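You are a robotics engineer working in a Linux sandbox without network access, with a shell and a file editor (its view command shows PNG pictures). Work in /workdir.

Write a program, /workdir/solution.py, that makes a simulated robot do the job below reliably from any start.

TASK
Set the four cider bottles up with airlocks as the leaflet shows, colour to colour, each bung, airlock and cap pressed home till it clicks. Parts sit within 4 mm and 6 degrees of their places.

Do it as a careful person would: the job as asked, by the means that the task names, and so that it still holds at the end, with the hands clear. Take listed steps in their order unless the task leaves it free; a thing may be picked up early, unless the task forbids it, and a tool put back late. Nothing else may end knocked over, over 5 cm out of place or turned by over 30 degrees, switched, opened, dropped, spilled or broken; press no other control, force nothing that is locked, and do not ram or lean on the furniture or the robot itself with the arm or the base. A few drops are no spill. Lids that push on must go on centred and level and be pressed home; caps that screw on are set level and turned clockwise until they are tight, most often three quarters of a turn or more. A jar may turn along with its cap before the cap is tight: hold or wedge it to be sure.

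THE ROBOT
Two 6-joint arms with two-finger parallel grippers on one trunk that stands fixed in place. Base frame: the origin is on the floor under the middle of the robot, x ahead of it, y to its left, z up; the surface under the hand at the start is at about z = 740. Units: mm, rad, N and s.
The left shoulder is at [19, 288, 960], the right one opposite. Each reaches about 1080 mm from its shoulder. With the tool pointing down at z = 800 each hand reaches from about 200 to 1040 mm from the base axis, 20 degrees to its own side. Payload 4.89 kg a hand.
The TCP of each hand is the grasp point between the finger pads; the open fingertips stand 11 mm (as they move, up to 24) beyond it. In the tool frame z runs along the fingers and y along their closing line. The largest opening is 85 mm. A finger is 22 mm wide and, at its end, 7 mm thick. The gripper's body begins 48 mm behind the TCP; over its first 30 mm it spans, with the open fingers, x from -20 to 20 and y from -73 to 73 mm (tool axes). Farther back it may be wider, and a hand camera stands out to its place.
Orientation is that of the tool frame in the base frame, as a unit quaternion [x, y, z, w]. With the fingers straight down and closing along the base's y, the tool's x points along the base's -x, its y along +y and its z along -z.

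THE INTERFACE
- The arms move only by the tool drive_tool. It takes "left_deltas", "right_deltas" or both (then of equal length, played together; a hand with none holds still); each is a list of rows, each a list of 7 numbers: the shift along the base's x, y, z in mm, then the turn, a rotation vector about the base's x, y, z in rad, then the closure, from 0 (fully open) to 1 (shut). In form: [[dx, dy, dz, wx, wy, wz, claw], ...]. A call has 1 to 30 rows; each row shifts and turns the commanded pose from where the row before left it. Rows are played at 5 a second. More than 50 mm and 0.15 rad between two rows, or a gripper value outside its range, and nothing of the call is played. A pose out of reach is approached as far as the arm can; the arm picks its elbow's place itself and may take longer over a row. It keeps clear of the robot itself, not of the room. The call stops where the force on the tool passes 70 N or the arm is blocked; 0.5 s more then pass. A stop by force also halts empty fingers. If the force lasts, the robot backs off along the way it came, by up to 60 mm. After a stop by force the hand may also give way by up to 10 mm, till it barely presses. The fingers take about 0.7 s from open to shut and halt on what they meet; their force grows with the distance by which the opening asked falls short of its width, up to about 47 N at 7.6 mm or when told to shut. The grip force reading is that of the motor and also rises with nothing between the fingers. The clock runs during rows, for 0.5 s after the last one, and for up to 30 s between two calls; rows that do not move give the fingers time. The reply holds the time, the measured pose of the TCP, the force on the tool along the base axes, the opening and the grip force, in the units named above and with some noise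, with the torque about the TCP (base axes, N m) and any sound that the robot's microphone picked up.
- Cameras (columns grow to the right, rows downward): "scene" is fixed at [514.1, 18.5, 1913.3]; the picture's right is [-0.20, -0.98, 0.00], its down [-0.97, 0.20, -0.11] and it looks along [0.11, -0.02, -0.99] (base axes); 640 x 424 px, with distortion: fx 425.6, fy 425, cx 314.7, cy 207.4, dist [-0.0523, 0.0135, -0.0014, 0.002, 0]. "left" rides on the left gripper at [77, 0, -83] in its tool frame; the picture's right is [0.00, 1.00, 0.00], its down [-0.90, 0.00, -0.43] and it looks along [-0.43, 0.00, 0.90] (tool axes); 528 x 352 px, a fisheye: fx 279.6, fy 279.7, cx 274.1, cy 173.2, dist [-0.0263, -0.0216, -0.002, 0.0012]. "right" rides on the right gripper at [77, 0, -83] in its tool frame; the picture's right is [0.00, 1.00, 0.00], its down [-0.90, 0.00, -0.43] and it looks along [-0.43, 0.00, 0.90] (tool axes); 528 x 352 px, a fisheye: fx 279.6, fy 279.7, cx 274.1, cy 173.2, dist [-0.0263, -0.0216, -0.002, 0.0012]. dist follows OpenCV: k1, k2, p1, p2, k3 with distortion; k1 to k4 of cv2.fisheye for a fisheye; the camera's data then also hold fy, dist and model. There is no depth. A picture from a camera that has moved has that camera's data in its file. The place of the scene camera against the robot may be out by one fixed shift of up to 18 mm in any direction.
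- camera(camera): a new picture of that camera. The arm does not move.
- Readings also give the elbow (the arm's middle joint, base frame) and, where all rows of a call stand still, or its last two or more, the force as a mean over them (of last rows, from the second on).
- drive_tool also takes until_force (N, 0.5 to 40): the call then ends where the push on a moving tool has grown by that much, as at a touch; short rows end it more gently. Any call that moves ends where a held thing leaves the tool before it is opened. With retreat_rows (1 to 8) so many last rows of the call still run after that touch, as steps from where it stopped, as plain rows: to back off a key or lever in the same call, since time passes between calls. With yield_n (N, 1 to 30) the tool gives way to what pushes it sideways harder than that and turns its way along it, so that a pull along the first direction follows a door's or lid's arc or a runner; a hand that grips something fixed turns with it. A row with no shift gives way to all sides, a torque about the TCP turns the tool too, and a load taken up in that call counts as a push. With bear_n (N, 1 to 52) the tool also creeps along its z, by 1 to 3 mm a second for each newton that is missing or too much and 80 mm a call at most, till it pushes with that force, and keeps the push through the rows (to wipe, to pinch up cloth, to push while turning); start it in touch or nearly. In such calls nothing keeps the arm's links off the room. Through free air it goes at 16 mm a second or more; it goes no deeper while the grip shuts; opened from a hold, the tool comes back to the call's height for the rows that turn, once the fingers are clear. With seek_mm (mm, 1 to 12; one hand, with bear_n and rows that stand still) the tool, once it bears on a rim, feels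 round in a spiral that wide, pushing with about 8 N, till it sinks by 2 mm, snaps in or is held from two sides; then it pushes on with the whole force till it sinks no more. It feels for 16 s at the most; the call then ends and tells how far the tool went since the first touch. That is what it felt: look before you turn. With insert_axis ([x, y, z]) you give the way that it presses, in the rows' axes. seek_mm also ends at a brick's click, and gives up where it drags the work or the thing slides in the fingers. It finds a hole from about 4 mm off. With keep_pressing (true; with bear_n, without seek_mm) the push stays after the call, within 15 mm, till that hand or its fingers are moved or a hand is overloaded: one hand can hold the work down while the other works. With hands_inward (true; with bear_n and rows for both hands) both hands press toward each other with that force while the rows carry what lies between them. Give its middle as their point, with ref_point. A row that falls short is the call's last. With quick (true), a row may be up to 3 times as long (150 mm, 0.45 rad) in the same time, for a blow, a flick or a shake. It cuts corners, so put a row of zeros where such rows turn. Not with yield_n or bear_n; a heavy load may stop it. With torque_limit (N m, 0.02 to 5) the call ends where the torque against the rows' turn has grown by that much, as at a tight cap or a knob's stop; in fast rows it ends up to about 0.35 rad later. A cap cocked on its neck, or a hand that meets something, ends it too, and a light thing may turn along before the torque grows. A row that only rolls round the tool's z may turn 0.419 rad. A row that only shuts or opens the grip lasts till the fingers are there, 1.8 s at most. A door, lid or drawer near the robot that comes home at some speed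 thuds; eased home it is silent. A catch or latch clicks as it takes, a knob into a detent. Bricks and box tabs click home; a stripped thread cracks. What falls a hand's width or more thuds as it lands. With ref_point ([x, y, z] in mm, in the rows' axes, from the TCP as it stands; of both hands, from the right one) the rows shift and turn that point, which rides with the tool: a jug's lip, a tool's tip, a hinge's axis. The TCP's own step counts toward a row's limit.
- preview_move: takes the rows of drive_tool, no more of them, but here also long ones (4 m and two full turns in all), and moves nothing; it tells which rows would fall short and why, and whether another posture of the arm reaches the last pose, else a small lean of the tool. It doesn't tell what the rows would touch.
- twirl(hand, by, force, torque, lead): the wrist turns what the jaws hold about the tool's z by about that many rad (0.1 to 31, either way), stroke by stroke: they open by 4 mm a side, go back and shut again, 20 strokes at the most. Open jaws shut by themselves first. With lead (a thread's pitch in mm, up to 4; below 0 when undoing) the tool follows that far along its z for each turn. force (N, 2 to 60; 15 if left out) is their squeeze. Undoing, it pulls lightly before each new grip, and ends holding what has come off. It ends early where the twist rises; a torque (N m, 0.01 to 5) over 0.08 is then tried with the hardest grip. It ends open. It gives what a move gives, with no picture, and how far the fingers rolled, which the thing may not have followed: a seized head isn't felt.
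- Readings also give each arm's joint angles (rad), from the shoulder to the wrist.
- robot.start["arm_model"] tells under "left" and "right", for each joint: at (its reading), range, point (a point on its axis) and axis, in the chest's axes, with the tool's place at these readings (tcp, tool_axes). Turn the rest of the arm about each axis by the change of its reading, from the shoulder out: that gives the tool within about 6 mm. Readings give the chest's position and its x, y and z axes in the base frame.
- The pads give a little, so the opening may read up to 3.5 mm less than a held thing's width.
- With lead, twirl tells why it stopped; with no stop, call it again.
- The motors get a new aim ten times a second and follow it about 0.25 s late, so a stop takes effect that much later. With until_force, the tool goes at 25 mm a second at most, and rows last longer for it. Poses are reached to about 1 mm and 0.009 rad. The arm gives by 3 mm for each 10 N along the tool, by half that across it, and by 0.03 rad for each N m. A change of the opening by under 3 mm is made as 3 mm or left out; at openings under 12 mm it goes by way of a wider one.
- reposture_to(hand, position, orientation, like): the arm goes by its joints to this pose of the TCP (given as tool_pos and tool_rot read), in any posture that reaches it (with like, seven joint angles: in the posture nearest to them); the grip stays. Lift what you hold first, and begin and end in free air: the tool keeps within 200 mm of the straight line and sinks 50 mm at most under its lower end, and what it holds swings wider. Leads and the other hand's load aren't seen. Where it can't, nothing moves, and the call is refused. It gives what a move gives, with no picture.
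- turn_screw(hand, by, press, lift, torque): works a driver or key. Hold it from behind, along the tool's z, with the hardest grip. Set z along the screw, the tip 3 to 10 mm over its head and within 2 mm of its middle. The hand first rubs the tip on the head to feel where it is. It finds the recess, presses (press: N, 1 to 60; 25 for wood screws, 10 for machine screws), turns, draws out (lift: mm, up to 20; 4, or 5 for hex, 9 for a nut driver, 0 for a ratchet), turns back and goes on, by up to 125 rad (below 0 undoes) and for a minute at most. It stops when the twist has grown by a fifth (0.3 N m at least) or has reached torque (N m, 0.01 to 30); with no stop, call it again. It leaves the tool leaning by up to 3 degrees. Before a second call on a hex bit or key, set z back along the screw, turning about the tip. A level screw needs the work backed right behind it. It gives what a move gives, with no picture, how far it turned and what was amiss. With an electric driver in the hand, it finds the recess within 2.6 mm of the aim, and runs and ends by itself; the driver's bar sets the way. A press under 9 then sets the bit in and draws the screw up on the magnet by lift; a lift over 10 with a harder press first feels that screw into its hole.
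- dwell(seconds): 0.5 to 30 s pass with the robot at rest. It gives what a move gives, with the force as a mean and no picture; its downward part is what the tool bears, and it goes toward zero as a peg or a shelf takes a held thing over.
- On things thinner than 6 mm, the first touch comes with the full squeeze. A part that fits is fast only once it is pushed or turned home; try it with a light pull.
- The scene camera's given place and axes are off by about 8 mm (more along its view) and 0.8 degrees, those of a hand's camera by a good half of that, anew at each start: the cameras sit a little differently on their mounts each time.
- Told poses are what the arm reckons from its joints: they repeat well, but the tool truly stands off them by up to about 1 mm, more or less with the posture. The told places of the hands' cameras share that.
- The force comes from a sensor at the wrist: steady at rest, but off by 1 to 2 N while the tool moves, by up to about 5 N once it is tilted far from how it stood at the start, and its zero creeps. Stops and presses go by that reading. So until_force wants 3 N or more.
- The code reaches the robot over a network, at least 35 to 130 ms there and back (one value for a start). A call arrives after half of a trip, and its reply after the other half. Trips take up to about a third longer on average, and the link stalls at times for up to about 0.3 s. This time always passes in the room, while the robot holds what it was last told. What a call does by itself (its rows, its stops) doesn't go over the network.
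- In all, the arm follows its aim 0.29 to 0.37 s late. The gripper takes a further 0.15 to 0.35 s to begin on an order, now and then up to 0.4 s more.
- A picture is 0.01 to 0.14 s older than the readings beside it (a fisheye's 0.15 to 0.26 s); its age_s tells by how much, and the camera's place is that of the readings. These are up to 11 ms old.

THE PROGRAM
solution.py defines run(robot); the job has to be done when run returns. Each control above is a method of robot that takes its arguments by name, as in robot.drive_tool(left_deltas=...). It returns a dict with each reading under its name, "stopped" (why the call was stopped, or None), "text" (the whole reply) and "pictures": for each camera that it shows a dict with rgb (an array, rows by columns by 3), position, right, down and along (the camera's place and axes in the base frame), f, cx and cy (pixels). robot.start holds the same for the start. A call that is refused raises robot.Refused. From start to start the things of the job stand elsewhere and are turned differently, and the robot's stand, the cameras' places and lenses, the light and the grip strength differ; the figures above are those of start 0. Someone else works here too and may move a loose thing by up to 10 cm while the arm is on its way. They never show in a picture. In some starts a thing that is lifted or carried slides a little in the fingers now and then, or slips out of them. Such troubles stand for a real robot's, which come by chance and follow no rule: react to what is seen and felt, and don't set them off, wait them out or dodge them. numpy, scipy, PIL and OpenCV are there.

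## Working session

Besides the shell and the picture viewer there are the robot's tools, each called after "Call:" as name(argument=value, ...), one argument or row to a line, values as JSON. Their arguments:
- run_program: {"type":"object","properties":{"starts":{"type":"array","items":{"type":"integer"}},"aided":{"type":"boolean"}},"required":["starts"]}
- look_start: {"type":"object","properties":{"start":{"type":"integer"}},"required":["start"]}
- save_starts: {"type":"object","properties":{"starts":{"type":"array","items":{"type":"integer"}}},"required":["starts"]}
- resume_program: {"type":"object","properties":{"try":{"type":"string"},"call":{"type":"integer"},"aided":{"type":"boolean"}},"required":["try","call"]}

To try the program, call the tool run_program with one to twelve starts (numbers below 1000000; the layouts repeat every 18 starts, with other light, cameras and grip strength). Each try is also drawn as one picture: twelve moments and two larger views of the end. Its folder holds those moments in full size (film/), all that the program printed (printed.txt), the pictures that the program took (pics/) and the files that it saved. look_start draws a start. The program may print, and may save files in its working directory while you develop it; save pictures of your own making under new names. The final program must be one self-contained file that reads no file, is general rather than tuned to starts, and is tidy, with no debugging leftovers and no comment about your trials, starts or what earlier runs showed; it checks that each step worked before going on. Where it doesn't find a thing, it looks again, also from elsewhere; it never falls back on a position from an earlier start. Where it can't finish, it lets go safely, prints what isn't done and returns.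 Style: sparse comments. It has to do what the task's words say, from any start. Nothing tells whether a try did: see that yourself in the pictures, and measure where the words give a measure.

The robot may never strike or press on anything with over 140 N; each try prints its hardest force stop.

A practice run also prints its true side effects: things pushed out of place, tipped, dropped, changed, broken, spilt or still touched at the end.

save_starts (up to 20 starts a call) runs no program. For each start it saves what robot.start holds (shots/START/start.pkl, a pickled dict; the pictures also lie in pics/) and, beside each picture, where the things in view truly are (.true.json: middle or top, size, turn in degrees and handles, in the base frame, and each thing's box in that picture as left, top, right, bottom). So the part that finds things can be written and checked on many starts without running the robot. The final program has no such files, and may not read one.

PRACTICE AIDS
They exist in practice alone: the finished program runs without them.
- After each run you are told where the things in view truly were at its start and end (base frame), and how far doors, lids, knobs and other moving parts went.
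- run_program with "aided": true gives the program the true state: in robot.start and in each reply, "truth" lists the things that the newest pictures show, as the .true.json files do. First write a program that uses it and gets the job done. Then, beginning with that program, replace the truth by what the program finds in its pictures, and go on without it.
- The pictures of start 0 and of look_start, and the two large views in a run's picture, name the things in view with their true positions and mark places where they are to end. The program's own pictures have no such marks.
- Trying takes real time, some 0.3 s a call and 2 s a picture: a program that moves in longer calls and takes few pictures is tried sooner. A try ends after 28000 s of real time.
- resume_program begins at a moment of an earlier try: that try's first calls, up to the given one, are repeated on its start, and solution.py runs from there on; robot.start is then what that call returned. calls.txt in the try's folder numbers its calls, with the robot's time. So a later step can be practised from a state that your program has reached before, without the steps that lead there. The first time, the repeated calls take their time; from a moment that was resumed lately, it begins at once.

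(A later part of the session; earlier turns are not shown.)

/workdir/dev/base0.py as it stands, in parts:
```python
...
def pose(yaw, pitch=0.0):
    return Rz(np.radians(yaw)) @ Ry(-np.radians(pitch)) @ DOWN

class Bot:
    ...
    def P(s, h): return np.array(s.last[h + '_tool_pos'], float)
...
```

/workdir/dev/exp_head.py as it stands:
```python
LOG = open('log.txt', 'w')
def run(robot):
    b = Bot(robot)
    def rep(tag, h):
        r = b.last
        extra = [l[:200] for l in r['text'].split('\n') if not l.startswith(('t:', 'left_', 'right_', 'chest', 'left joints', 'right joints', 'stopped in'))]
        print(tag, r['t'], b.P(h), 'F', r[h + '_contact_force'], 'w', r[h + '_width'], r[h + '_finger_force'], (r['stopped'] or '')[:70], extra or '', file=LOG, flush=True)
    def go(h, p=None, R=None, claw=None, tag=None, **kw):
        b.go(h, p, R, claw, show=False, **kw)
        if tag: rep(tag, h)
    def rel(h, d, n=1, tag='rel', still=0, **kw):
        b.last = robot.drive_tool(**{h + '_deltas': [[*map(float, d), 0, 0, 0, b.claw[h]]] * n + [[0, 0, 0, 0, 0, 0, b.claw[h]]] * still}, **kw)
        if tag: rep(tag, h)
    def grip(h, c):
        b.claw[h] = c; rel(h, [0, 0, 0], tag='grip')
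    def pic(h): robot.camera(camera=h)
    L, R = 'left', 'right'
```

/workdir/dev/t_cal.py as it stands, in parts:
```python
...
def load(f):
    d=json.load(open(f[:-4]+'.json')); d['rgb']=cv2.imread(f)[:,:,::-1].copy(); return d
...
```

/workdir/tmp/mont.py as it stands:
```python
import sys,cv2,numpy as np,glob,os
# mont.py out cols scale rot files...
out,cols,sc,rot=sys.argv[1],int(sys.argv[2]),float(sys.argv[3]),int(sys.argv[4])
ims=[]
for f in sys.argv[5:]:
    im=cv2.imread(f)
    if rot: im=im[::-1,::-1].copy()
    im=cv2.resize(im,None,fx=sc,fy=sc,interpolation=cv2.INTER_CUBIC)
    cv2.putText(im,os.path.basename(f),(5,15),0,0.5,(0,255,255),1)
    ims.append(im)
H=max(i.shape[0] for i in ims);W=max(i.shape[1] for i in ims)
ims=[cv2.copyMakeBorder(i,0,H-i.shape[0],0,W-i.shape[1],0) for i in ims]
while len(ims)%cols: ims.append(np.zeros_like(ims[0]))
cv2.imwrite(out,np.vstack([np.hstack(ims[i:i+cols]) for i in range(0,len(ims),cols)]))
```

```bash
cd /workdir && P=runs/006_start0/pics; python3 tmp/mont.py tmp/a.png 3 1 1 $P/1{69,72}_right.png $P/{193,195,204,207,209,245}_left.png; python3 -c "
import cv2,glob
a=cv2.imread('tmp/a.png'); f=sorted(glob.glob('runs/006_start0/film/*'));print(f)
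"
```

```text
['runs/006_start0/film/00_0s.png', 'runs/006_start0/film/01_16s.png', 'runs/006_start0/film/02_32s.png', 'runs/006_start0/film/03_54s.png', 'runs/006_start0/film/04_71s.png', 'runs/006_start0/film/05_88s.png', 'runs/006_start0/film/06_106s.png', 'runs/006_start0/film/07_126s.png', 'runs/006_start0/film/08_150s.png', 'runs/006_start0/film/09_188s.png', 'runs/006_start0/film/10_221s.png', 'runs/006_start0/film/11_257s.png']
```

View /workdir/tmp/a.png

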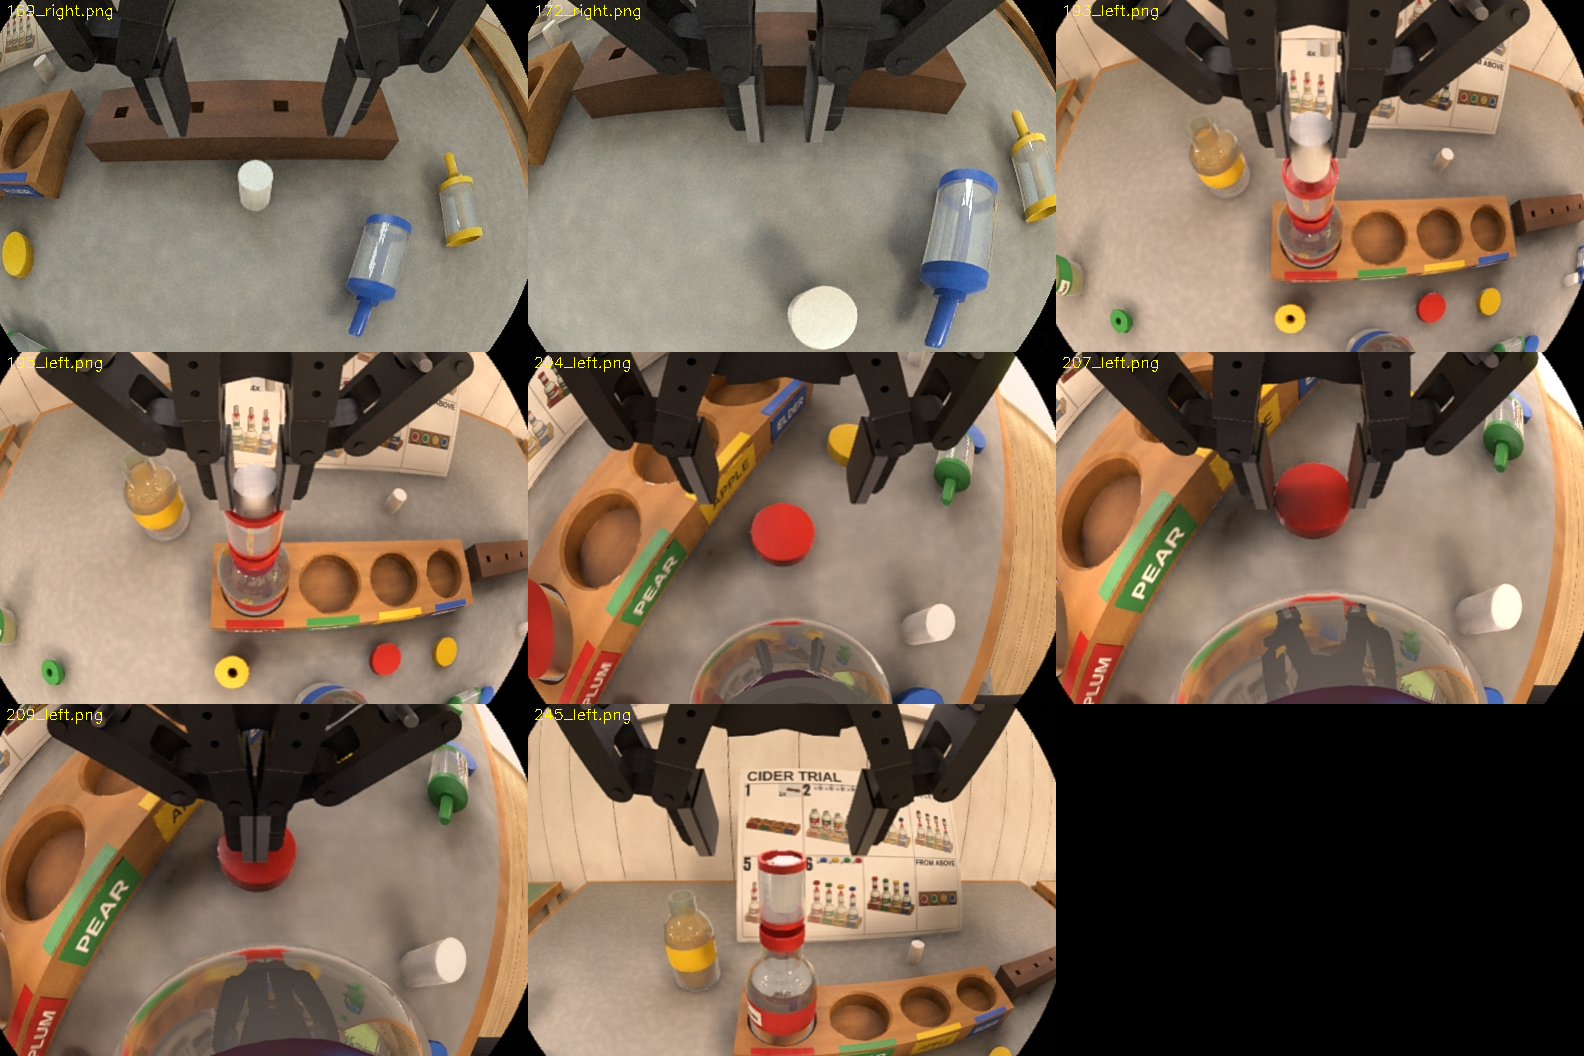

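```bash
cd /workdir && tail -1 runs/006_start0/calls.txt
cat dev/base0.py dev/exp_head.py > solution.py; cat >> solution.py <<'E'
    b.claw[L] = 0.25; b.claw[R] = 0.3
    go(L, [709, -31, 1020], pose(20)); go(L, [709, -31, 820]); pic(L); go(L, [709, -31, 764]); grip(L, 0.56); pic(L); grip(L, 1); pic(L)
    go(L, [709, -31, 1020], tag='up'); go(L, [805, 126, 1020], pose(0), tag='over'); pic(L); go(L, [805, 126, 990], tag='near'); pic(L)
    for o in (3.5, 2.5, 1.5):
        go(L, [805, 126 + o, 986], tag=f'off {o}'); rel(L, [0, 0, -2], 12, until_force=5, tag='  down'); go(L, [*b.P(L)[:2], 986])
    go(L, [805, 129.5, 986]); rel(L, [0, 0, -2], 12, until_force=5, tag='down')
    rel(L, [0, 0, 0], 2, bear_n=45, seek_mm=5, tag='seek'); print(b.last['text'][-400:], b.last.get('heard'), file=LOG)
    rel(L, [0, 0, 0], 2)
    grip(L, 0.25); go(L, [805, 126, 1020]); pic(L); go(L, [740, 126, 990], pose(0, 40)); pic(L)
    go(L, [700, 200, 1020], pose(0)); go(L, [707, 529, 950]); go(L, [707, 529, 872]); grip(L, 1); go(L, [707, 529, 1010]); go(L, [720, 42, 1030]); go(L, [805, 42, 1000]); go(L, [805, 42, 960], tag='bottle')
    go(L, [805, 42, 1000]); go(L, [805, -42, 980], pose(-20, 15)); d = -12 * pose(-20, 15)[:, 2]
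    go(L, [805, -42, 1030], pose(0)); go(L, [720, 42, 1030]); go(L, [707, 429, 1030]); go(L, [707, 529, 885]); rel(L, [0, 0, -2], 12, until_force=5, tag='down'); grip(L, 0.25); go(L, [707, 529, 940])
    go(L, [669, 395, 940], pose(0, 20)); d = -17 * pose(0, 20)[:, 2]
    go(L, np.array([668, 396, 761]) + d); grip(L, 0.66); pic(L); go(L, np.array([669, 395, 920]) + d, tag='up'); pic(L)
    go(L, np.array([707, 529, 900]) + d, tag='over'); pic(L)
    for o in (4.5, 3.5, 2.5):
        go(L, np.array([707, 529 + o, 896]) + d, tag=f'off {o}'); rel(L, [0, 0, -2], 14, until_force=5, tag='  down'); go(L, [*b.P(L)[:2], 896 + d[2]])
    go(L, np.array([707, 530, 896]) + d); rel(L, [0, 0, -2], 14, until_force=5, tag='down')
    try: rel(L, [0, 0, 0], 2, bear_n=45, insert_axis=[0, 0, -1], tag='bear')
    except robot.Refused as e: print(e, file=LOG)
    rel(L, [0, 0, 0], 2)
    rel(L, [0, 0, -2], 14, until_force=35, tag='uf35'); rel(L, [0, 0, 0], 2)
    grip(L, 0.25); rel(L, [0, 0, 40]); pic(L)
E
```

```text
210 256.6 s camera
```

Call:
resume_program(
  try="006_start0",
  call=210,
)

```text
start 0: the program ran to its end; ended at 375 s after 74 calls; force stops 0; side effects: none; picture: runs/007_start0/film.png
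truly, at the start (base frame, mm): bottle stand middle [805.0, 0.0, 758.0], turned -90.0 degrees; red label bottle middle [692.0, 251.0, 805.0], turned 142.0 degrees; white float middle [601.0, -17.0, 758.0], turned -101.0 degrees; green label bottle middle [707.0, 529.0, 805.0], turned -41.0 degrees; white float middle [567.0, 308.0, 758.0], turned 171.0 degrees; yellow label bottle middle [902.0, 245.0, 805.0], turned 31.0 degrees; white float middle [923.0, -78.0, 758.0], turned 22.0 degrees; blue label bottle middle [658.0, 51.0, 805.0], turned -92.0 degrees; white float middle [762.0, -342.0, 758.0], turned -23.0 degrees; red bung middle [757.0, 350.0, 753.0], turned -112.0 degrees; red airlock middle [706.0, -230.0, 757.0], turned 72.0 degrees; red dust cap middle [709.0, -31.0, 746.0], turned 98.0 degrees; green bung middle [669.0, 395.0, 753.0], turned 150.0 degrees; green airlock middle [612.0, -150.0, 757.0], turned 88.0 degrees; green dust cap middle [596.0, -388.0, 746.0], turned -29.0 degrees; yellow bung middle [709.0, 150.0, 753.0], turned 16.0 degrees
truly, at the end (base frame, mm): bottle stand middle [805.0, 0.0, 758.0], turned -90.0 degrees; red label bottle middle [805.0, 126.0, 817.0], turned -160.0 degrees; white float middle [601.0, -17.0, 758.0], turned -101.0 degrees; green label bottle middle [710.0, 527.0, 805.0], turned -44.0 degrees; white float middle [804.0, 124.0, 930.0], turned 174.0 degrees; yellow label bottle middle [902.0, 245.0, 805.0], turned 31.0 degrees; white float middle [923.0, -78.0, 758.0], turned 22.0 degrees; blue label bottle middle [658.0, 54.0, 805.0], turned -91.0 degrees; white float middle [682.0, -353.0, 758.0], turned -21.0 degrees; red bung middle [805.0, 126.0, 881.0], turned -72.0 degrees; red airlock middle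 [805.0, 126.0, 911.0], turned -151.0 degrees; red dust cap middle [839.0, 206.0, 746.0], turned 140.0 degrees; green bung middle [712.0, 527.0, 876.0], turned 139.0 degrees; green airlock middle [612.0, -150.0, 757.0], turned 88.0 degrees; green dust cap middle [596.0, -388.0, 746.0], turned -29.0 degrees; yellow bung middle [709.0, 150.0, 753.0], turned 16.0 degrees
```

```bash
cd /workdir && cat runs/007_start0/log.txt | tr -s ' ' | sed 's/stopped in row \([0-9]*\) ([a-z]* hand): the force on the tool change.*/STOP\1/' ; ls runs/007_start0/pics/*.png | xargs -n1 basename | tr '\n' ' '
```

```text
grip 263.4 [708.9 -30.3 763.8] F [-0.3, 0.9, -0.5] w 40.5 17.5 
grip 264.8 [708.9 -30.4 763.8] F [-0.1, 1.0, -0.3] w 40.0 44.7 
up 267.1 [ 709.1 -31. 1020.2] F [0.1, 0.4, -0.9] w 40.0 44.8 
over 268.8 [ 804.8 125.4 1020.6] F [0.2, 0.1, -0.2] w 40.0 45.0 
near 269.8 [805.3 126.5 990.3] F [-0.1, 0.8, 0.0] w 40.0 45.1 
off 3.5 270.9 [804.8 128.8 985.6] F [-0.1, 0.4, -0.4] w 40.0 44.7 
 down 273.3 [804.7 128.7 974.2] F [0.4, 0.0, 0.1] w 40.0 44.4 STOP9
off 2.5 275.1 [804.6 128.9 985.7] F [-0.4, 0.4, -1.6] w 40.0 45.2 
 down 277.6 [805.3 128.5 973.9] F [-0.1, 1.1, 0.1] w 40.0 45.2 STOP9
off 1.5 279.4 [805.2 128.4 986.6] F [0.2, 0.7, -1.0] w 40.0 44.4 
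 down 281.9 [805.2 127.9 974.1] F [-0.1, 0.6, 0.8] w 40.0 45.1 STOP9
down 286.1 [804.4 129. 974.1] F [0.0, 0.5, 0.8] w 40.0 44.8 STOP9
seek 303.4 [806.7 133.4 975.1] F [-1.3, -1.0, 6.3] w 40.0 45.4 ['the left tool went since the first touch: [2.3, 4.4, 1.0]']
1, -0.02, 0.0]
right_width: 59.9
right_finger_force: 0.0
right_joint angles: [-0.724, -0.307, 0.0, 1.936, 1.627, 1.573, -0.723]
right_elbow: [-30.9, -330.0, 1364.9]
left joints allow a turn about the tool's z of: [3.142, -2.793]
the left tool went since the first touch: [2.3, 4.4, 1.0]
chest position: [-0.3, -0.2, 960.0]
chest axes: [[1.0, 0.0, 0.0002], [0.0, 1.0, 0.0001], [-0.0002, -0.0001, 1.0]] None
rel 304.5 [806.7 133.3 974.9] F [-1.2, -0.9, 6.3] w 40.0 45.0 
grip 306.3 [806.5 133.3 974.6] F [-0.3, 0.7, -1.1] w 64.0 0.1 ['heard: thud']
grip 318.3 [706.6 530.1 871.8] F [-0.2, -0.5, -0.2] w 33.2 46.3 
bottle 325.6 [804.5 42.8 960.3] F [-0.6, 0.4, -5.2] w 33.2 46.7 
down 338.8 [707.8 528. 871.8] F [-0.4, -0.4, -3.2] w 33.2 46.8 STOP9
grip 341.1 [706.6 528.1 871.9] F [0.1, -0.2, -1.4] w 64.0 0.0 
grip 346.8 [662.1 395.6 776.9] F [1.1, 0.7, -0.8] w 32.1 11.4 
up 348.4 [663.3 395.4 936.2] F [0.5, 0.3, -1.5] w 32.1 11.8 
over 350.9 [701.4 529. 915.7] F [0.6, 0.0, -1.4] w 34.8 27.9 
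off 4.5 351.9 [701. 533.4 912.6] F [0.9, 0.0, -1.3] w 34.8 28.2 
 down 353.7 [701. 533.2 906.7] F [1.0, 0.0, -0.7] w 34.8 28.7 STOP6
off 3.5 355.5 [701.8 531.8 911.5] F [0.2, 0.0, -1.3] w 34.8 28.7 
 down 357.3 [702.2 532.2 906.9] F [1.0, -0.7, -0.2] w 34.8 27.9 STOP6
off 2.5 359.1 [701.6 532. 911.6] F [1.0, 0.1, -1.6] w 34.8 28.0 
 down 360.9 [700.7 532.3 906.6] F [0.7, 0.4, -0.8] w 34.8 28.1 STOP6
down 364.4 [701.4 529.8 906.8] F [0.3, 0.5, 0.1] w 34.8 28.2 STOP5
bear 365.5 [701.7 529.5 905.4] F [-2.0, -2.1, 19.9] w 34.8 27.8 
rel 366.6 [701.8 529.4 905.3] F [-1.8, -2.2, 19.6] w 34.8 27.2 
uf35 370.4 [702.3 529.4 893.2] F [-0.7, -1.1, 2.3] w 34.3 25.1 STOP14
rel 371.5 [701.8 528.9 892.9] F [0.8, -0.9, 3.4] w 34.3 24.7 
grip 373.4 [701.9 528.9 893. ] F [0.7, 0.7, -1.0] w 64.5 0.0 
rel 374.4 [700.9 529.6 931.3] F [0.2, 0.3, -1.6] w 64.5 0.0 
247_left.png 250_left.png 253_left.png 255_left.png 258_left.png 260_left.png 279_left.png 281_left.png 304_left.png 306_left.png 308_left.png 327_left.png 
```

```bash
cd /workdir
P=runs/007_start0/pics; python3 tmp/mont.py tmp/a.png 3 1 1 $P/{255,258,260,306,308,327}_left.png
```

```text
(no output)
```

View /workdir/tmp/a.png

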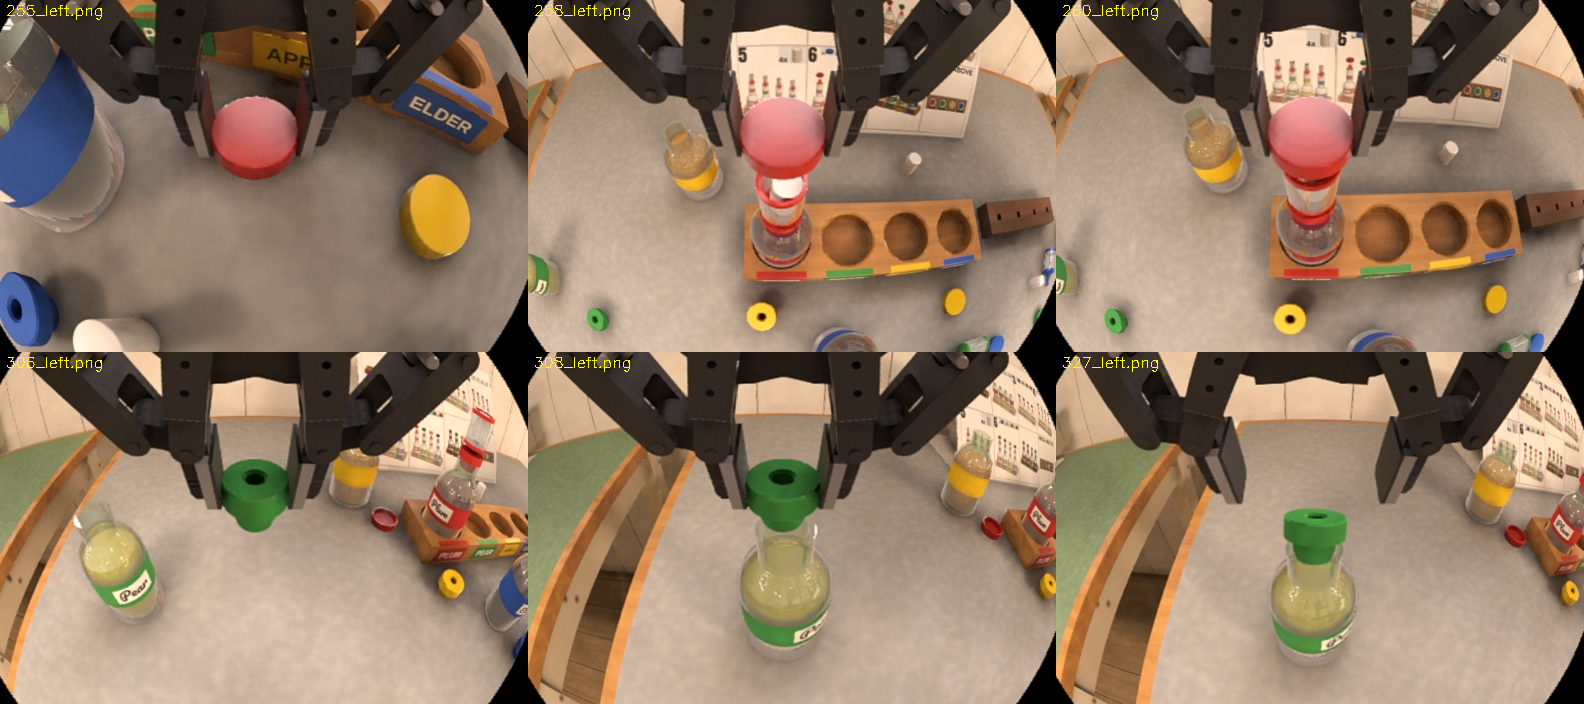

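```bash
cd /workdir && mkdir -p src && cat > src/10_shapes.py <<'E'
"""Sets four cider bottles up in their stand with bung, airlock, float and dust cap."""
from dataclasses import dataclass, field, replace
from functools import cached_property
from itertools import combinations, product

import cv2
import numpy as np
from numpy.linalg import norm
from scipy.optimize import least_squares, linear_sum_assignment
from scipy.spatial.transform import Rotation

TABLE = 740.0
UP = np.array([0.0, 0.0, 1.0])
COLOURS = ("red", "green", "yellow", "blue")
KINDS = ("bottle", "bung", "airlock", "float", "cap")

# Outlines of the turned parts about their middles: radius, height, look of the face that ends there.
PAINT, PLAIN, ANY = 1, 0, -1
OUTLINE = {
    "bottle": [(0, -65, ANY), (33.2, -64.99, PLAIN), (33.2, -26, PLAIN), (33.2, 9, PAINT), (33, 17, PLAIN),
               (28, 30, ANY), (16.5, 41, ANY), (16.5, 64.99, ANY), (0, 65, ANY)],
    "bung": [(5, -13, ANY), (10.2, -12.99, PAINT), (12.3, 1, PAINT), (17.5, 1.01, PAINT), (17.5, 12.99, PAINT),
             (5.3, 13, PAINT), (5, -13, ANY)],
    "airlock": [(0, -39, ANY), (3.5, -38.99, PAINT), (4.6, -37, PAINT), (4.7, -17, PAINT), (8, -16.99, PAINT),
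                (8, -14, PAINT), (17, -10, PAINT), (17, -5, PAINT), (17, 33, PLAIN), (17, 38.99, PAINT),
                (14.7, 39, PAINT), (14.7, 33, PAINT), (14.7, -5, ANY), (0, -4.99, ANY)],
    "float": [(0, -18, ANY), (10.5, -17.99, ANY), (10.5, 17.99, ANY), (0, 18, PAINT)],
    "cap": [(0, 4, ANY), (18.3, 3.99, PAINT), (18.3, -6, PAINT), (20.5, -5.99, PAINT), (20.5, 5.99, PAINT),
            (0, 6, PAINT)],
}
OUTLINE = {kind: np.array(rows, float) for kind, rows in OUTLINE.items()}
HALF = {kind: rows[:, 1].max() for kind, rows in OUTLINE.items()}
RADIUS = {kind: rows[:, 0].max() for kind, rows in OUTLINE.items()}
# Cylinders that enclose each part: radius, from height, to height.
HULL = {"bottle": [(33.5, -65, 35), (18, 35, 65)], "bung": [(18, -13, 13)], "float": [(10.5, -18, 18)],
        "airlock": [(17, -14, 39), (5, -39, -14)], "cap": [(20.5, -6, 6)]}
# Height of each part's middle over the table once it is home.
HOME = {"bottle": 77.0, "bung": 141.0, "airlock": 171.0, "float": 190.0, "cap": 207.0}
STAND_SIZE = np.array([344.0, 96.0, 36.0])
POCKETS = (-126.0, -42.0, 42.0, 126.0)
TAG_Y, TAG_HALF = -42.0, np.array([30.0, 4.0])


class Trouble(Exception):
    """A step did not work out."""


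def unit(v):
    return v / (norm(v, axis=-1, keepdims=True) + 1e-12)


def turn(vector):
    return Rotation.from_rotvec(vector).as_matrix()


def wrap(angle):
    return (angle + np.pi) % (2 * np.pi) - np.pi


def heading(angle):
    angle = np.asarray(angle, float)
    return np.stack([np.cos(angle), np.sin(angle), 0 * angle], -1)


def bearing(v):
    return np.arctan2(v[..., 1], v[..., 0])


def across(axis):
    """Two unit vectors square to the axis and to each other."""
    u = unit(np.cross(axis, UP if abs(axis[2]) < 0.9 else [0.0, 1.0, 0.0]))
    return u, np.cross(axis, u)


@dataclass(eq=False)
class Part:
    kind: str
    colour: str
    p: np.ndarray = None
    axis: np.ndarray = field(default_factory=UP.copy)
    label: float = None
    home: bool = False

    def __str__(self):
        return f"{self.colour} {self.kind}"

    def cast(self, origin, rays):
        """Distance to the first face that each ray meets, and that face's look."""
        rows = OUTLINE[self.kind]
        r0, h0 = rows[:-1, 0], rows[:-1, 1]
        dr, dh = np.diff(rows[:, 0]), np.diff(rows[:, 1])
        near = rays @ (self.p - origin)
        o = origin + near[:, None] * rays - self.p
        oh, rh = (o @ self.axis)[:, None], (rays @ self.axis)[:, None]
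        m, n = r0 + dr / dh * (oh - h0), dr / dh * rh
        a, b = 1 - rh ** 2 - n ** 2, -oh * rh - m * n
        c = (o * o).sum(1)[:, None] - oh ** 2 - m ** 2
        with np.errstate(invalid="ignore", divide="ignore"):
            root = np.sqrt(b * b - a * c)
            t = np.stack([(-b - root) / a, (-b + root) / a])
            t = np.where(np.abs((oh + t * rh - h0) / dh - 0.5) <= 0.5, t, np.inf).min(0)
        depth = t.min(1)
        looks = rows[1:, 2] if self.kind != "float" or self.axis[2] > 0.7 else np.full(len(dr), PAINT)
        return near + depth, np.where(np.isfinite(depth), looks[t.argmin(1)], PLAIN)

    def distance(self, points):
        d = points - self.p
        h = d @ self.axis
        r = np.sqrt(np.maximum((d * d).sum(-1) - h * h, 0))
        gaps = [outside(np.stack([r - radius, np.abs(h - (lo + hi) / 2) - (hi - lo) / 2], -1))
                for radius, lo, hi in HULL[self.kind]]
        return np.min(gaps, 0)

    def lines(self, eye, pitch):
        """Points on the rims and flanks that can border the paint, with their tangents."""
        rows = OUTLINE[self.kind]
        u, v = across(self.axis)
        to_eye = eye - self.p
        facing, off = np.arctan2(to_eye @ v, to_eye @ u), np.hypot(to_eye @ u, to_eye @ v)
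        painted = np.append((rows[:, 2] == PAINT) | (self.kind == "float"), False)
        points, tangents = [], []
        for i, (r, h, _) in enumerate(rows):
            if r > 0 and (painted[i] or painted[i + 1]):
                count = max(8, int(2 * np.pi * r / pitch))
                t = facing + np.arange(count)[:, None] * 2 * np.pi / count
                points.append(self.p + h * self.axis + r * (np.cos(t) * u + np.sin(t) * v))
                tangents.append(np.cos(t) * v - np.sin(t) * u)
            r0, h0, _ = rows[i - 1]
            if i and painted[i] and h - h0 > 3 and off > r:
                s = np.linspace(0, 1, int((h - h0) / pitch) + 3)[1:-1, None]
                for t in facing + np.arccos(r / off) * np.array([-1, 1]):
                    out = np.cos(t) * u + np.sin(t) * v
                    points.append(self.p + (h0 + s * (h - h0)) * self.axis + (r0 + s * (r - r0)) * out)
                    tangents.append(np.tile(unit((h - h0) * self.axis + (r - r0) * out), (len(s), 1)))
        return np.vstack(points), np.vstack(tangents)

    def shift(self, move, spin):
        self.p, self.axis = self.p + move, turn(spin) @ self.axis


@dataclass(eq=False)
class Box:
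    p: np.ndarray
    axes: np.ndarray
    half: np.ndarray
    colour: str = "wood"

    def cast(self, origin, rays):
        o, d = (origin - self.p) @ self.axes, rays @ self.axes + 1e-12
        t = np.sort([(-self.half - o) / d, (self.half - o) / d], 0)
        enter, leave = t[0].max(1), t[1].min(1)
        return np.where((enter < leave) & (enter > 0), enter, np.inf), np.full(len(rays), PLAIN)

    def distance(self, points):
        return outside(np.abs((points - self.p) @ self.axes) - self.half)

    def shift(self, move, spin):
        self.p, self.axes = self.p + move, turn(spin) @ self.axes


def outside(excess):
    return norm(np.maximum(excess, 0), axis=-1) + np.minimum(excess.max(-1), 0)


E
cat > src/20_view.py <<'E'
# Hue, its tolerance (degrees), and the strengths at which a pixel starts to count and counts in full.
TINTS = {"red": (358, 14, 0.25, 0.45), "green": (128, 35, 0.17, 0.33), "yellow": (49, 12, 0.4, 0.62),
         "blue": (220, 25, 0.2, 0.4), "wood": (28, 14, 0.25, 0.4)}


def sample(image, uv):
    flat = uv.reshape(-1, uv.shape[-2], 2).astype(np.float32)
    return cv2.remap(image, flat, None, cv2.INTER_LINEAR).reshape(uv.shape[:-1] + image.shape[2:])


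def ramp(x, lo, hi):
    return np.clip((x - lo) / (hi - lo), 0, 1).astype(np.float32)


class View:
    """A picture from a hand's camera. `mount` is that camera's shared correction: shift and turn."""

    def __init__(self, picture, mount, fingers):
        self.rgb = np.asarray(picture["rgb"], np.uint8)
        self.told_eye = np.array(picture["position"], float)
        self.told_axes = Rotation.from_matrix(
            np.array([picture["right"], picture["down"], picture["along"]], float).T).as_matrix()
        self.focal = np.array([picture["f"], picture.get("fy", picture["f"])], float)
        self.centre = np.array([picture["cx"], picture["cy"]], float)
        self.lens = np.append(np.array(picture["dist"], float)[3::-1], 1)
        self.mount, self.fingers = mount, fingers
        self.maps = {}
        self.remount()

    def remount(self):
        self.eye = self.told_eye + self.told_axes @ self.mount[:3]
        self.axes = self.told_axes @ turn(self.mount[3:])

    def project(self, points):
        c = (points - self.eye) @ self.axes
        r = np.hypot(c[..., 0], c[..., 1]) + 1e-9
        angle = np.minimum(np.arctan2(r, c[..., 2]), 1.4)
        return c[..., :2] * (angle * np.polyval(self.lens, angle ** 2) / r)[..., None] * self.focal + self.centre

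    def own_rays(self, uv):
        q = (uv - self.centre) / self.focal
        bent = angle = norm(q, axis=-1, keepdims=True) + 1e-9
        for _ in range(6):
            angle = np.minimum(bent / np.polyval(self.lens, np.minimum(angle, 1.4) ** 2), 1.4)
        return np.concatenate([q * np.sin(angle) / bent, np.cos(angle)], -1)

    def rays(self, uv):
        return self.own_rays(uv) @ self.axes.T

    def on_plane(self, uv, z):
        ray = self.rays(uv)
        return self.eye + ray * (z - self.eye[2]) / np.minimum(ray[..., 2:], -1e-3)

    def open_area(self, margin):
        """Where the picture shows neither the hand nor the lens's dark corners."""
        mask = np.zeros(self.rgb.shape[:2], np.uint8)
        cv2.circle(mask, self.centre.astype(int).tolist(), int(0.95 * self.focal[0]), 1, -1)
        for outline in self.fingers:
            cv2.fillConvexPoly(mask, cv2.convexHull(self.project(outline).astype(np.int32)), 0)
        return cv2.erode(mask, np.ones((2 * margin + 1,) * 2, np.uint8), borderValue=0)

    @cached_property
    def usable(self):
        return self.open_area(1).astype(np.float32)

    def shows(self, points):
        return sample(self.usable, self.project(np.atleast_2d(points))) > 0.99

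    @cached_property
    def balanced(self):
        """The picture, scaled so that the table's grey is 1 in each channel."""
        x, y = np.meshgrid(np.arange(600, 1000, 12.0), np.arange(-520, 560, 12.0))
        spots = np.stack([x, y, 0 * x + TABLE], -1).reshape(-1, 3)
        pixels = sample(self.rgb, self.project(spots))[self.shows(spots)].astype(float)
        if len(pixels) < 40:
            pixels = self.rgb[::8, ::8].reshape(-1, 3).astype(float)
        pixels = pixels[pixels.max(1) >= 0.7 * np.median(pixels.max(1))] + 1
        tint = np.log(pixels[:, [0, 2]] / pixels[:, 1:2])
        trial = tint[::max(1, len(tint) // 150)]
        close = norm(trial[:, None] - tint, axis=-1) < 0.04
        best = np.argmax(close.sum(1) * np.exp(-(norm(trial, axis=1) / 0.35) ** 2))
        return (self.rgb / np.median(pixels[close[best]], 0)).astype(np.float32)

    @cached_property
    def hsv(self):
        return cv2.cvtColor(cv2.GaussianBlur(self.balanced, (0, 0), 0.6), cv2.COLOR_RGB2HSV)

    def strength(self, colour):
        """How strongly each pixel shows the colour."""
        if colour not in self.maps:
            hue, saturation, value = np.moveaxis(self.hsv, -1, 0)
            if colour == "white":
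                grey = np.where((saturation < 0.2) & (value > 0.45), value, 1)
                small = np.clip(grey[::4, ::4] * 100, 0, 255).astype(np.uint8)
                ground = cv2.resize(cv2.medianBlur(small, 27), value.shape[::-1]) / 100
                found = np.maximum(value / np.maximum(ground, 0.3) - 1, 0) * ramp(saturation, 0.32, 0.2)
            else:
                middle, width = TINTS[colour][:2]
                off = np.abs((hue - middle + 180) % 360 - 180)
                found = saturation * ramp(off, 1.25 * width, 0.75 * width) * ramp(value, 0.08, 0.2)
            self.maps[colour] = found.astype(np.float32)
        return self.maps[colour]

    def member(self, colour):
        key = colour, "member"
        if key not in self.maps:
            self.maps[key] = ramp(self.strength(colour), *((0.1, 0.24) if colour == "white" else TINTS[colour][2:]))
        return self.maps[key]


def calibrate(views):
    """Finds how the camera sits on the hand from features that several of its pictures share."""
    sift = cv2.SIFT_create(700, contrastThreshold=0.015, enable_precise_upscale=True)
    features = []
    for view in views:
        keys, words = sift.detectAndCompute(cv2.cvtColor(view.rgb, cv2.COLOR_RGB2GRAY), view.open_area(14))
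        features.append((view.own_rays(np.array([k.pt for k in keys])), np.sqrt(words / words.sum(1)[:, None])))
    pairs, rays = [], []
    for i, j in combinations(range(len(views)), 2):
        a, b = features[i][0] @ views[i].axes.T, features[j][0] @ views[j].axes.T
        na, nb = np.cross(views[j].eye - views[i].eye, a), np.cross(views[j].eye - views[i].eye, b)
        skew = na @ b.T / np.sqrt((na ** 2).sum(1)[:, None] + (nb ** 2).sum(1))
        unlike = np.where(np.abs(skew) > 0.055, 4, 2 - 2 * features[i][1] @ features[j][1].T)
        match, two = unlike.argmin(1), np.partition(unlike, 1, axis=1)
        good = (two[:, 0] < np.minimum(0.25, 0.64 * two[:, 1])) & (unlike.argmin(0)[match] == np.arange(len(a)))
        pairs += [(i, j)] * good.sum()
        rays += zip(features[i][0][good], features[j][0][match[good]])
    if len(pairs) < 100:
        raise Trouble("a hand's camera sees too little to be calibrated")
    axes = np.array([v.told_axes for v in views])[np.array(pairs)]
    eyes = np.array([v.told_eye for v in views])[np.array(pairs)]
    rays = np.array(rays)

    def misses(mount):
        eye = eyes + axes @ mount[:3]
        ray = np.einsum("nkij,nkj->nki", axes, rays @ turn(mount[3:]).T)
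        normal = np.cross((eye[:, 1] - eye[:, 0])[:, None], ray)
        return views[0].focal[0] * (normal[:, 0] * ray[:, 1]).sum(1) / np.sqrt((normal ** 2).sum((1, 2)))

    mount = views[0].mount
    for scale in (3, 1, 0.4):
        mount[:] = least_squares(misses, mount, loss="cauchy", f_scale=scale, x_scale=[1] * 3 + [0.003] * 3).x
    for view in views:
        view.remount()


E
cat > src/15_hand.py <<'E'
FINGERS_DOWN = np.diag([-1.0, 1.0, -1.0])


@dataclass
class Pose:
    """A tool pose with a level closing line. With positive pitch the fingers lean toward the yaw's heading."""
    p: np.ndarray
    yaw: float = 0.0
    pitch: float = 0.0

    @cached_property
    def axes(self):
        return tool_axes(self.yaw, self.pitch)

    def moved(self, by):
        return Pose(self.p + by, self.yaw, self.pitch)


def tool_axes(yaw, pitch):
    ahead, side = heading(yaw), heading(yaw + np.pi / 2)
    c, s = np.cos(pitch)[..., None], np.sin(pitch)[..., None]
    return np.stack([-c * ahead - s * UP, side, s * ahead - c * UP], -1)


def tip_depth(width):
    """How far the fingertips stand beyond the TCP at this opening."""
    return np.sqrt(57.15 ** 2 - (width / 2 - 5.7) ** 2) - 33.2


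def finger_outlines(width):
    """Corners of convex pieces that cover the fingers, in the tool frame."""
    y, z = width / 2, tip_depth(width)
    pieces = [[(11, y, z), (11, y + 8, z), (11, y, z - 38), (11, y + 17, z - 38)],
              [(20, y + 1, z - 38), (15, y + 32, z - 44), (20, 6, -78), (15, 70, -78)]]
    return [np.array([(sx * a, sy * b, c) for a, b, c in piece for sx in (-1, 1)])
            for piece in pieces for sy in (-1, 1)] + [np.array(list(product((-30, 30), (-40, 0, 40), (-62, -90))))]


E
cat > dev/common.py <<'E'
import glob, json, os, sys, time, pickle
_src = ''.join(open(f).read() for f in sorted(glob.glob('/workdir/src/*.py')))
open('/workdir/tmp/sol.py', 'w').write(_src)
sys.path.insert(0, '/workdir/tmp')
from sol import *
import sol
np.set_printoptions(suppress=True, precision=2, linewidth=170)
_A = np.array([[0, 1, 0], [-0.9029, 0, -0.4298], [-0.4298, 0, 0.9029]]).T
def loadview(f, mount, width=85):
    d = json.load(open(f[:-4] + '.json')); d['rgb'] = cv2.imread(f)[:, :, ::-1].copy()
    Rt = np.array([d['right'], d['down'], d['along']]).T @ _A.T
    tcp = np.array(d['position']) - Rt @ [77.3, 0, -82.7]
    v = View(d, mount, [tcp + o @ Rt.T for o in finger_outlines(width)]); v.name = os.path.basename(f); v.tcp = tcp; v.Rt = Rt
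    return v
def survey(s, run='004'):
    out = {}
    for h in ('left', 'right'):
        f = f'/workdir/tmp/m_{s}_{h}.npy'; m = np.load(f) if os.path.exists(f) else np.zeros(6)
        out[h] = [loadview(g, m) for g in sorted(glob.glob(f'/workdir/runs/{run}_start{s}/pics/*_{h}.png'))]
        if not os.path.exists(f): calibrate(out[h]); np.save(f, m)
    return out
def truth(s):
    out = []
    for t in json.load(open(f'/workdir/shots/{s % 18}/pics/000_scene.true.json'))['things']:
        n = t['name'].split(); y = np.radians(t['yaw'])
        if n[-1] == 'stand': stand = Box(np.array(t['centre']), turn(y * UP), STAND_SIZE / 2); continue
        out.append(Part(n[-1], n[0], np.array(t['centre']), UP.copy() if t['tilt'] == 0 else -heading(y), label=y - np.pi / 2))
    return out, stand
def grid(ims, cols):
    H = max(i.shape[0] for i in ims); W = max(i.shape[1] for i in ims)
    ims = [cv2.copyMakeBorder(i, 0, H - i.shape[0], 0, W - i.shape[1], 0) for i in ims]
    while len(ims) % cols: ims.append(np.zeros_like(ims[0]))
    return np.vstack([np.hstack(ims[i:i + cols]) for i in range(0, len(ims), cols)])
E
cat > dev/t_col.py <<'E'
from common import *
ims=[]
for s in (0,1,3,5,9,12,14,16):
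    S=survey(s); parts,stand=truth(s)
    for h,vs in S.items():
        line=f'{s:2d} {h:5s}'
        for c in COLOURS+('wood',):
            px=[]
            for v in vs:
                if c=='wood':
                    pts=stand.p+np.array([[x,42,18] for x in range(-160,160,10)])@stand.axes.T
                    px+=list(sample(v.hsv,v.project(pts))[v.shows(pts)]); continue
                for p in parts:
                    if p.colour!=c or not v.shows(p.p)[0]: continue
                    u=v.project(p.p); g=u+np.mgrid[-30:30,-30:30].reshape(2,-1).T
                    d,l=p.cast(v.eye,v.rays(g)); m=cv2.erode((l==1).reshape(60,60).astype(np.uint8),np.ones((3,3))).ravel()>0
                    if m.any(): px+=list(sample(v.hsv,g[m]))
            px=np.array(px); hh=(px[:,0]-TINTS[c][0]+180)%360-180
            line+=' | %s h%4.0f%4.0f%4.0f s %.2f %.2f'%(c[0],*np.percentile(hh,[15,50,85]),*np.percentile(px[:,1],[15,50]))
        print(line)
        if s in (0,1,9,14):
            v=vs[3]; o=np.zeros(v.rgb.shape,np.float32)
            for c,k in zip(COLOURS+('wood','white'),((0,0,255),(0,255,0),(0,255,255),(255,80,0),(30,60,100),(255,255,255))): o+=v.member(c)[...,None]*k
            o[v.usable==0]=60
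            ims+=[cv2.resize(i,None,fx=.75,fy=.75) for i in (np.clip(v.balanced[:,:,::-1]*140,0,255).astype(np.uint8),np.clip(o,0,255).astype(np.uint8))]
cv2.imwrite('tmp/a.png',grid(ims,4))
E
python3 dev/t_col.py
```

```text
 0 left  | r h   5   5   6 s 0.60 0.75 | g h -21  -4  -2 s 0.23 0.50 | y h  -3   3   8 s 0.60 0.69 | b h   2   3   6 s 0.11 0.67 | w h   1   3   3 s 0.42 0.51
 0 right | r h   2   5   6 s 0.49 0.71 | g h  -4  -2   2 s 0.37 0.49 | y h  -8  -3  -1 s 0.15 0.82 | b h   1   2   3 s 0.57 0.69 | w h   1   2   3 s 0.44 0.51
 1 left  | r h   4   5  11 s 0.40 0.72 | g h  -5  -2  -1 s 0.45 0.53 | y h  -9  -0   6 s 0.32 0.70 | b h   1   2  75 s 0.08 0.60 | w h   2   3   4 s 0.47 0.52
 1 right | r h   3   4   5 s 0.53 0.67 | g h  -6  -2   2 s 0.36 0.49 | y h  -4  -2  -0 s 0.75 0.83 | b h   1   2   2 s 0.52 0.67 | w h   1   2   3 s 0.43 0.50
 3 left  | r h   4   5   7 s 0.58 0.74 | g h  -3  -1   2 s 0.49 0.53 | y h  -4  -2  -0 s 0.73 0.83 | b h   2   3   6 s 0.07 0.67 | w h   0   2   3 s 0.48 0.53
 3 right | r h   3   5   6 s 0.58 0.73 | g h  -4  -1   2 s 0.31 0.49 | y h  -4  -3  -2 s 0.75 0.85 | b h   2   2   3 s 0.65 0.71 | w h   0   1   2 s 0.47 0.53
 5 left  | r h   5   5  13 s 0.39 0.75 | g h -45  -2   1 s 0.13 0.49 | y h  -6  -1   1 s 0.76 0.83 | b h   1   3 117 s 0.10 0.59 | w h  -1   0   2 s 0.41 0.49Traceback (most recent call last):
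  File "/workdir/dev/t_col.py", line 18, in <module>
    px=np.array(px); hh=(px[:,0]-TINTS[c][0]+180)%360-180
                         ~~^^^^^
IndexError: too many indices for array: array is 1-dimensional, but 2 were indexed
```

View /workdir/tmp/a.png

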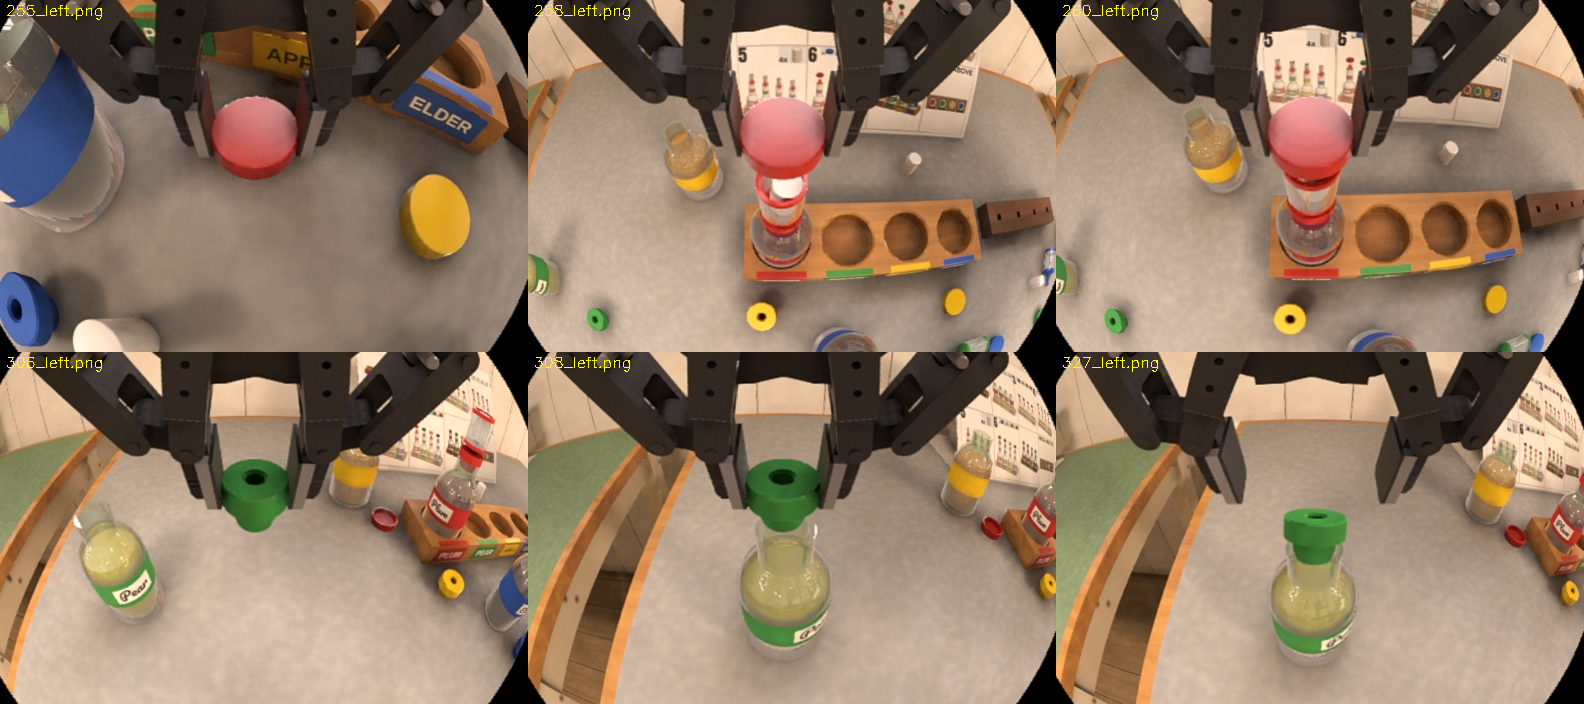

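```bash
cd /workdir && python3 - <<'E'
import re
s=open('src/20_view.py').read()
a=s.index('TINTS = ');b=s.index('\n\n\ndef sample')
s=s[:a]+'''TINTS = {"red": (0, 13, 0.22, 0.42), "green": (128, 28, 0.15, 0.3), "yellow": (49, 11, 0.35, 0.6),
         "blue": (222, 20, 0.2, 0.38), "wood": (30, 7, 0.25, 0.4), "brown": (19, 8, 0.15, 0.28)}'''+s[b:]
open('src/20_view.py','w').write(s)
E
cat > dev/t_col.py <<'E'
from common import *
ims=[]
for s in (0,1,9,14):
    S=survey(s)
    for h,vs in S.items():
            v=vs[3]; o=np.zeros(v.rgb.shape,np.float32)
            for c,k in zip(COLOURS+('wood','white','brown'),((0,0,255),(0,255,0),(0,255,255),(255,80,0),(30,70,110),(255,255,255),(120,0,120))): o+=v.member(c)[...,None]*k
            o[v.usable==0]=60
            ims+=[cv2.resize(i,None,fx=.75,fy=.75) for i in (np.clip(v.balanced[:,:,::-1]*140*(0.6+0.4*v.usable[...,None])+(1-v.usable[...,None])*[40,0,0],0,255).astype(np.uint8),np.clip(o,0,255).astype(np.uint8))]
cv2.imwrite('tmp/a.png',grid(ims,4))
E
python3 dev/t_col.py
```

```text
(no output)
```

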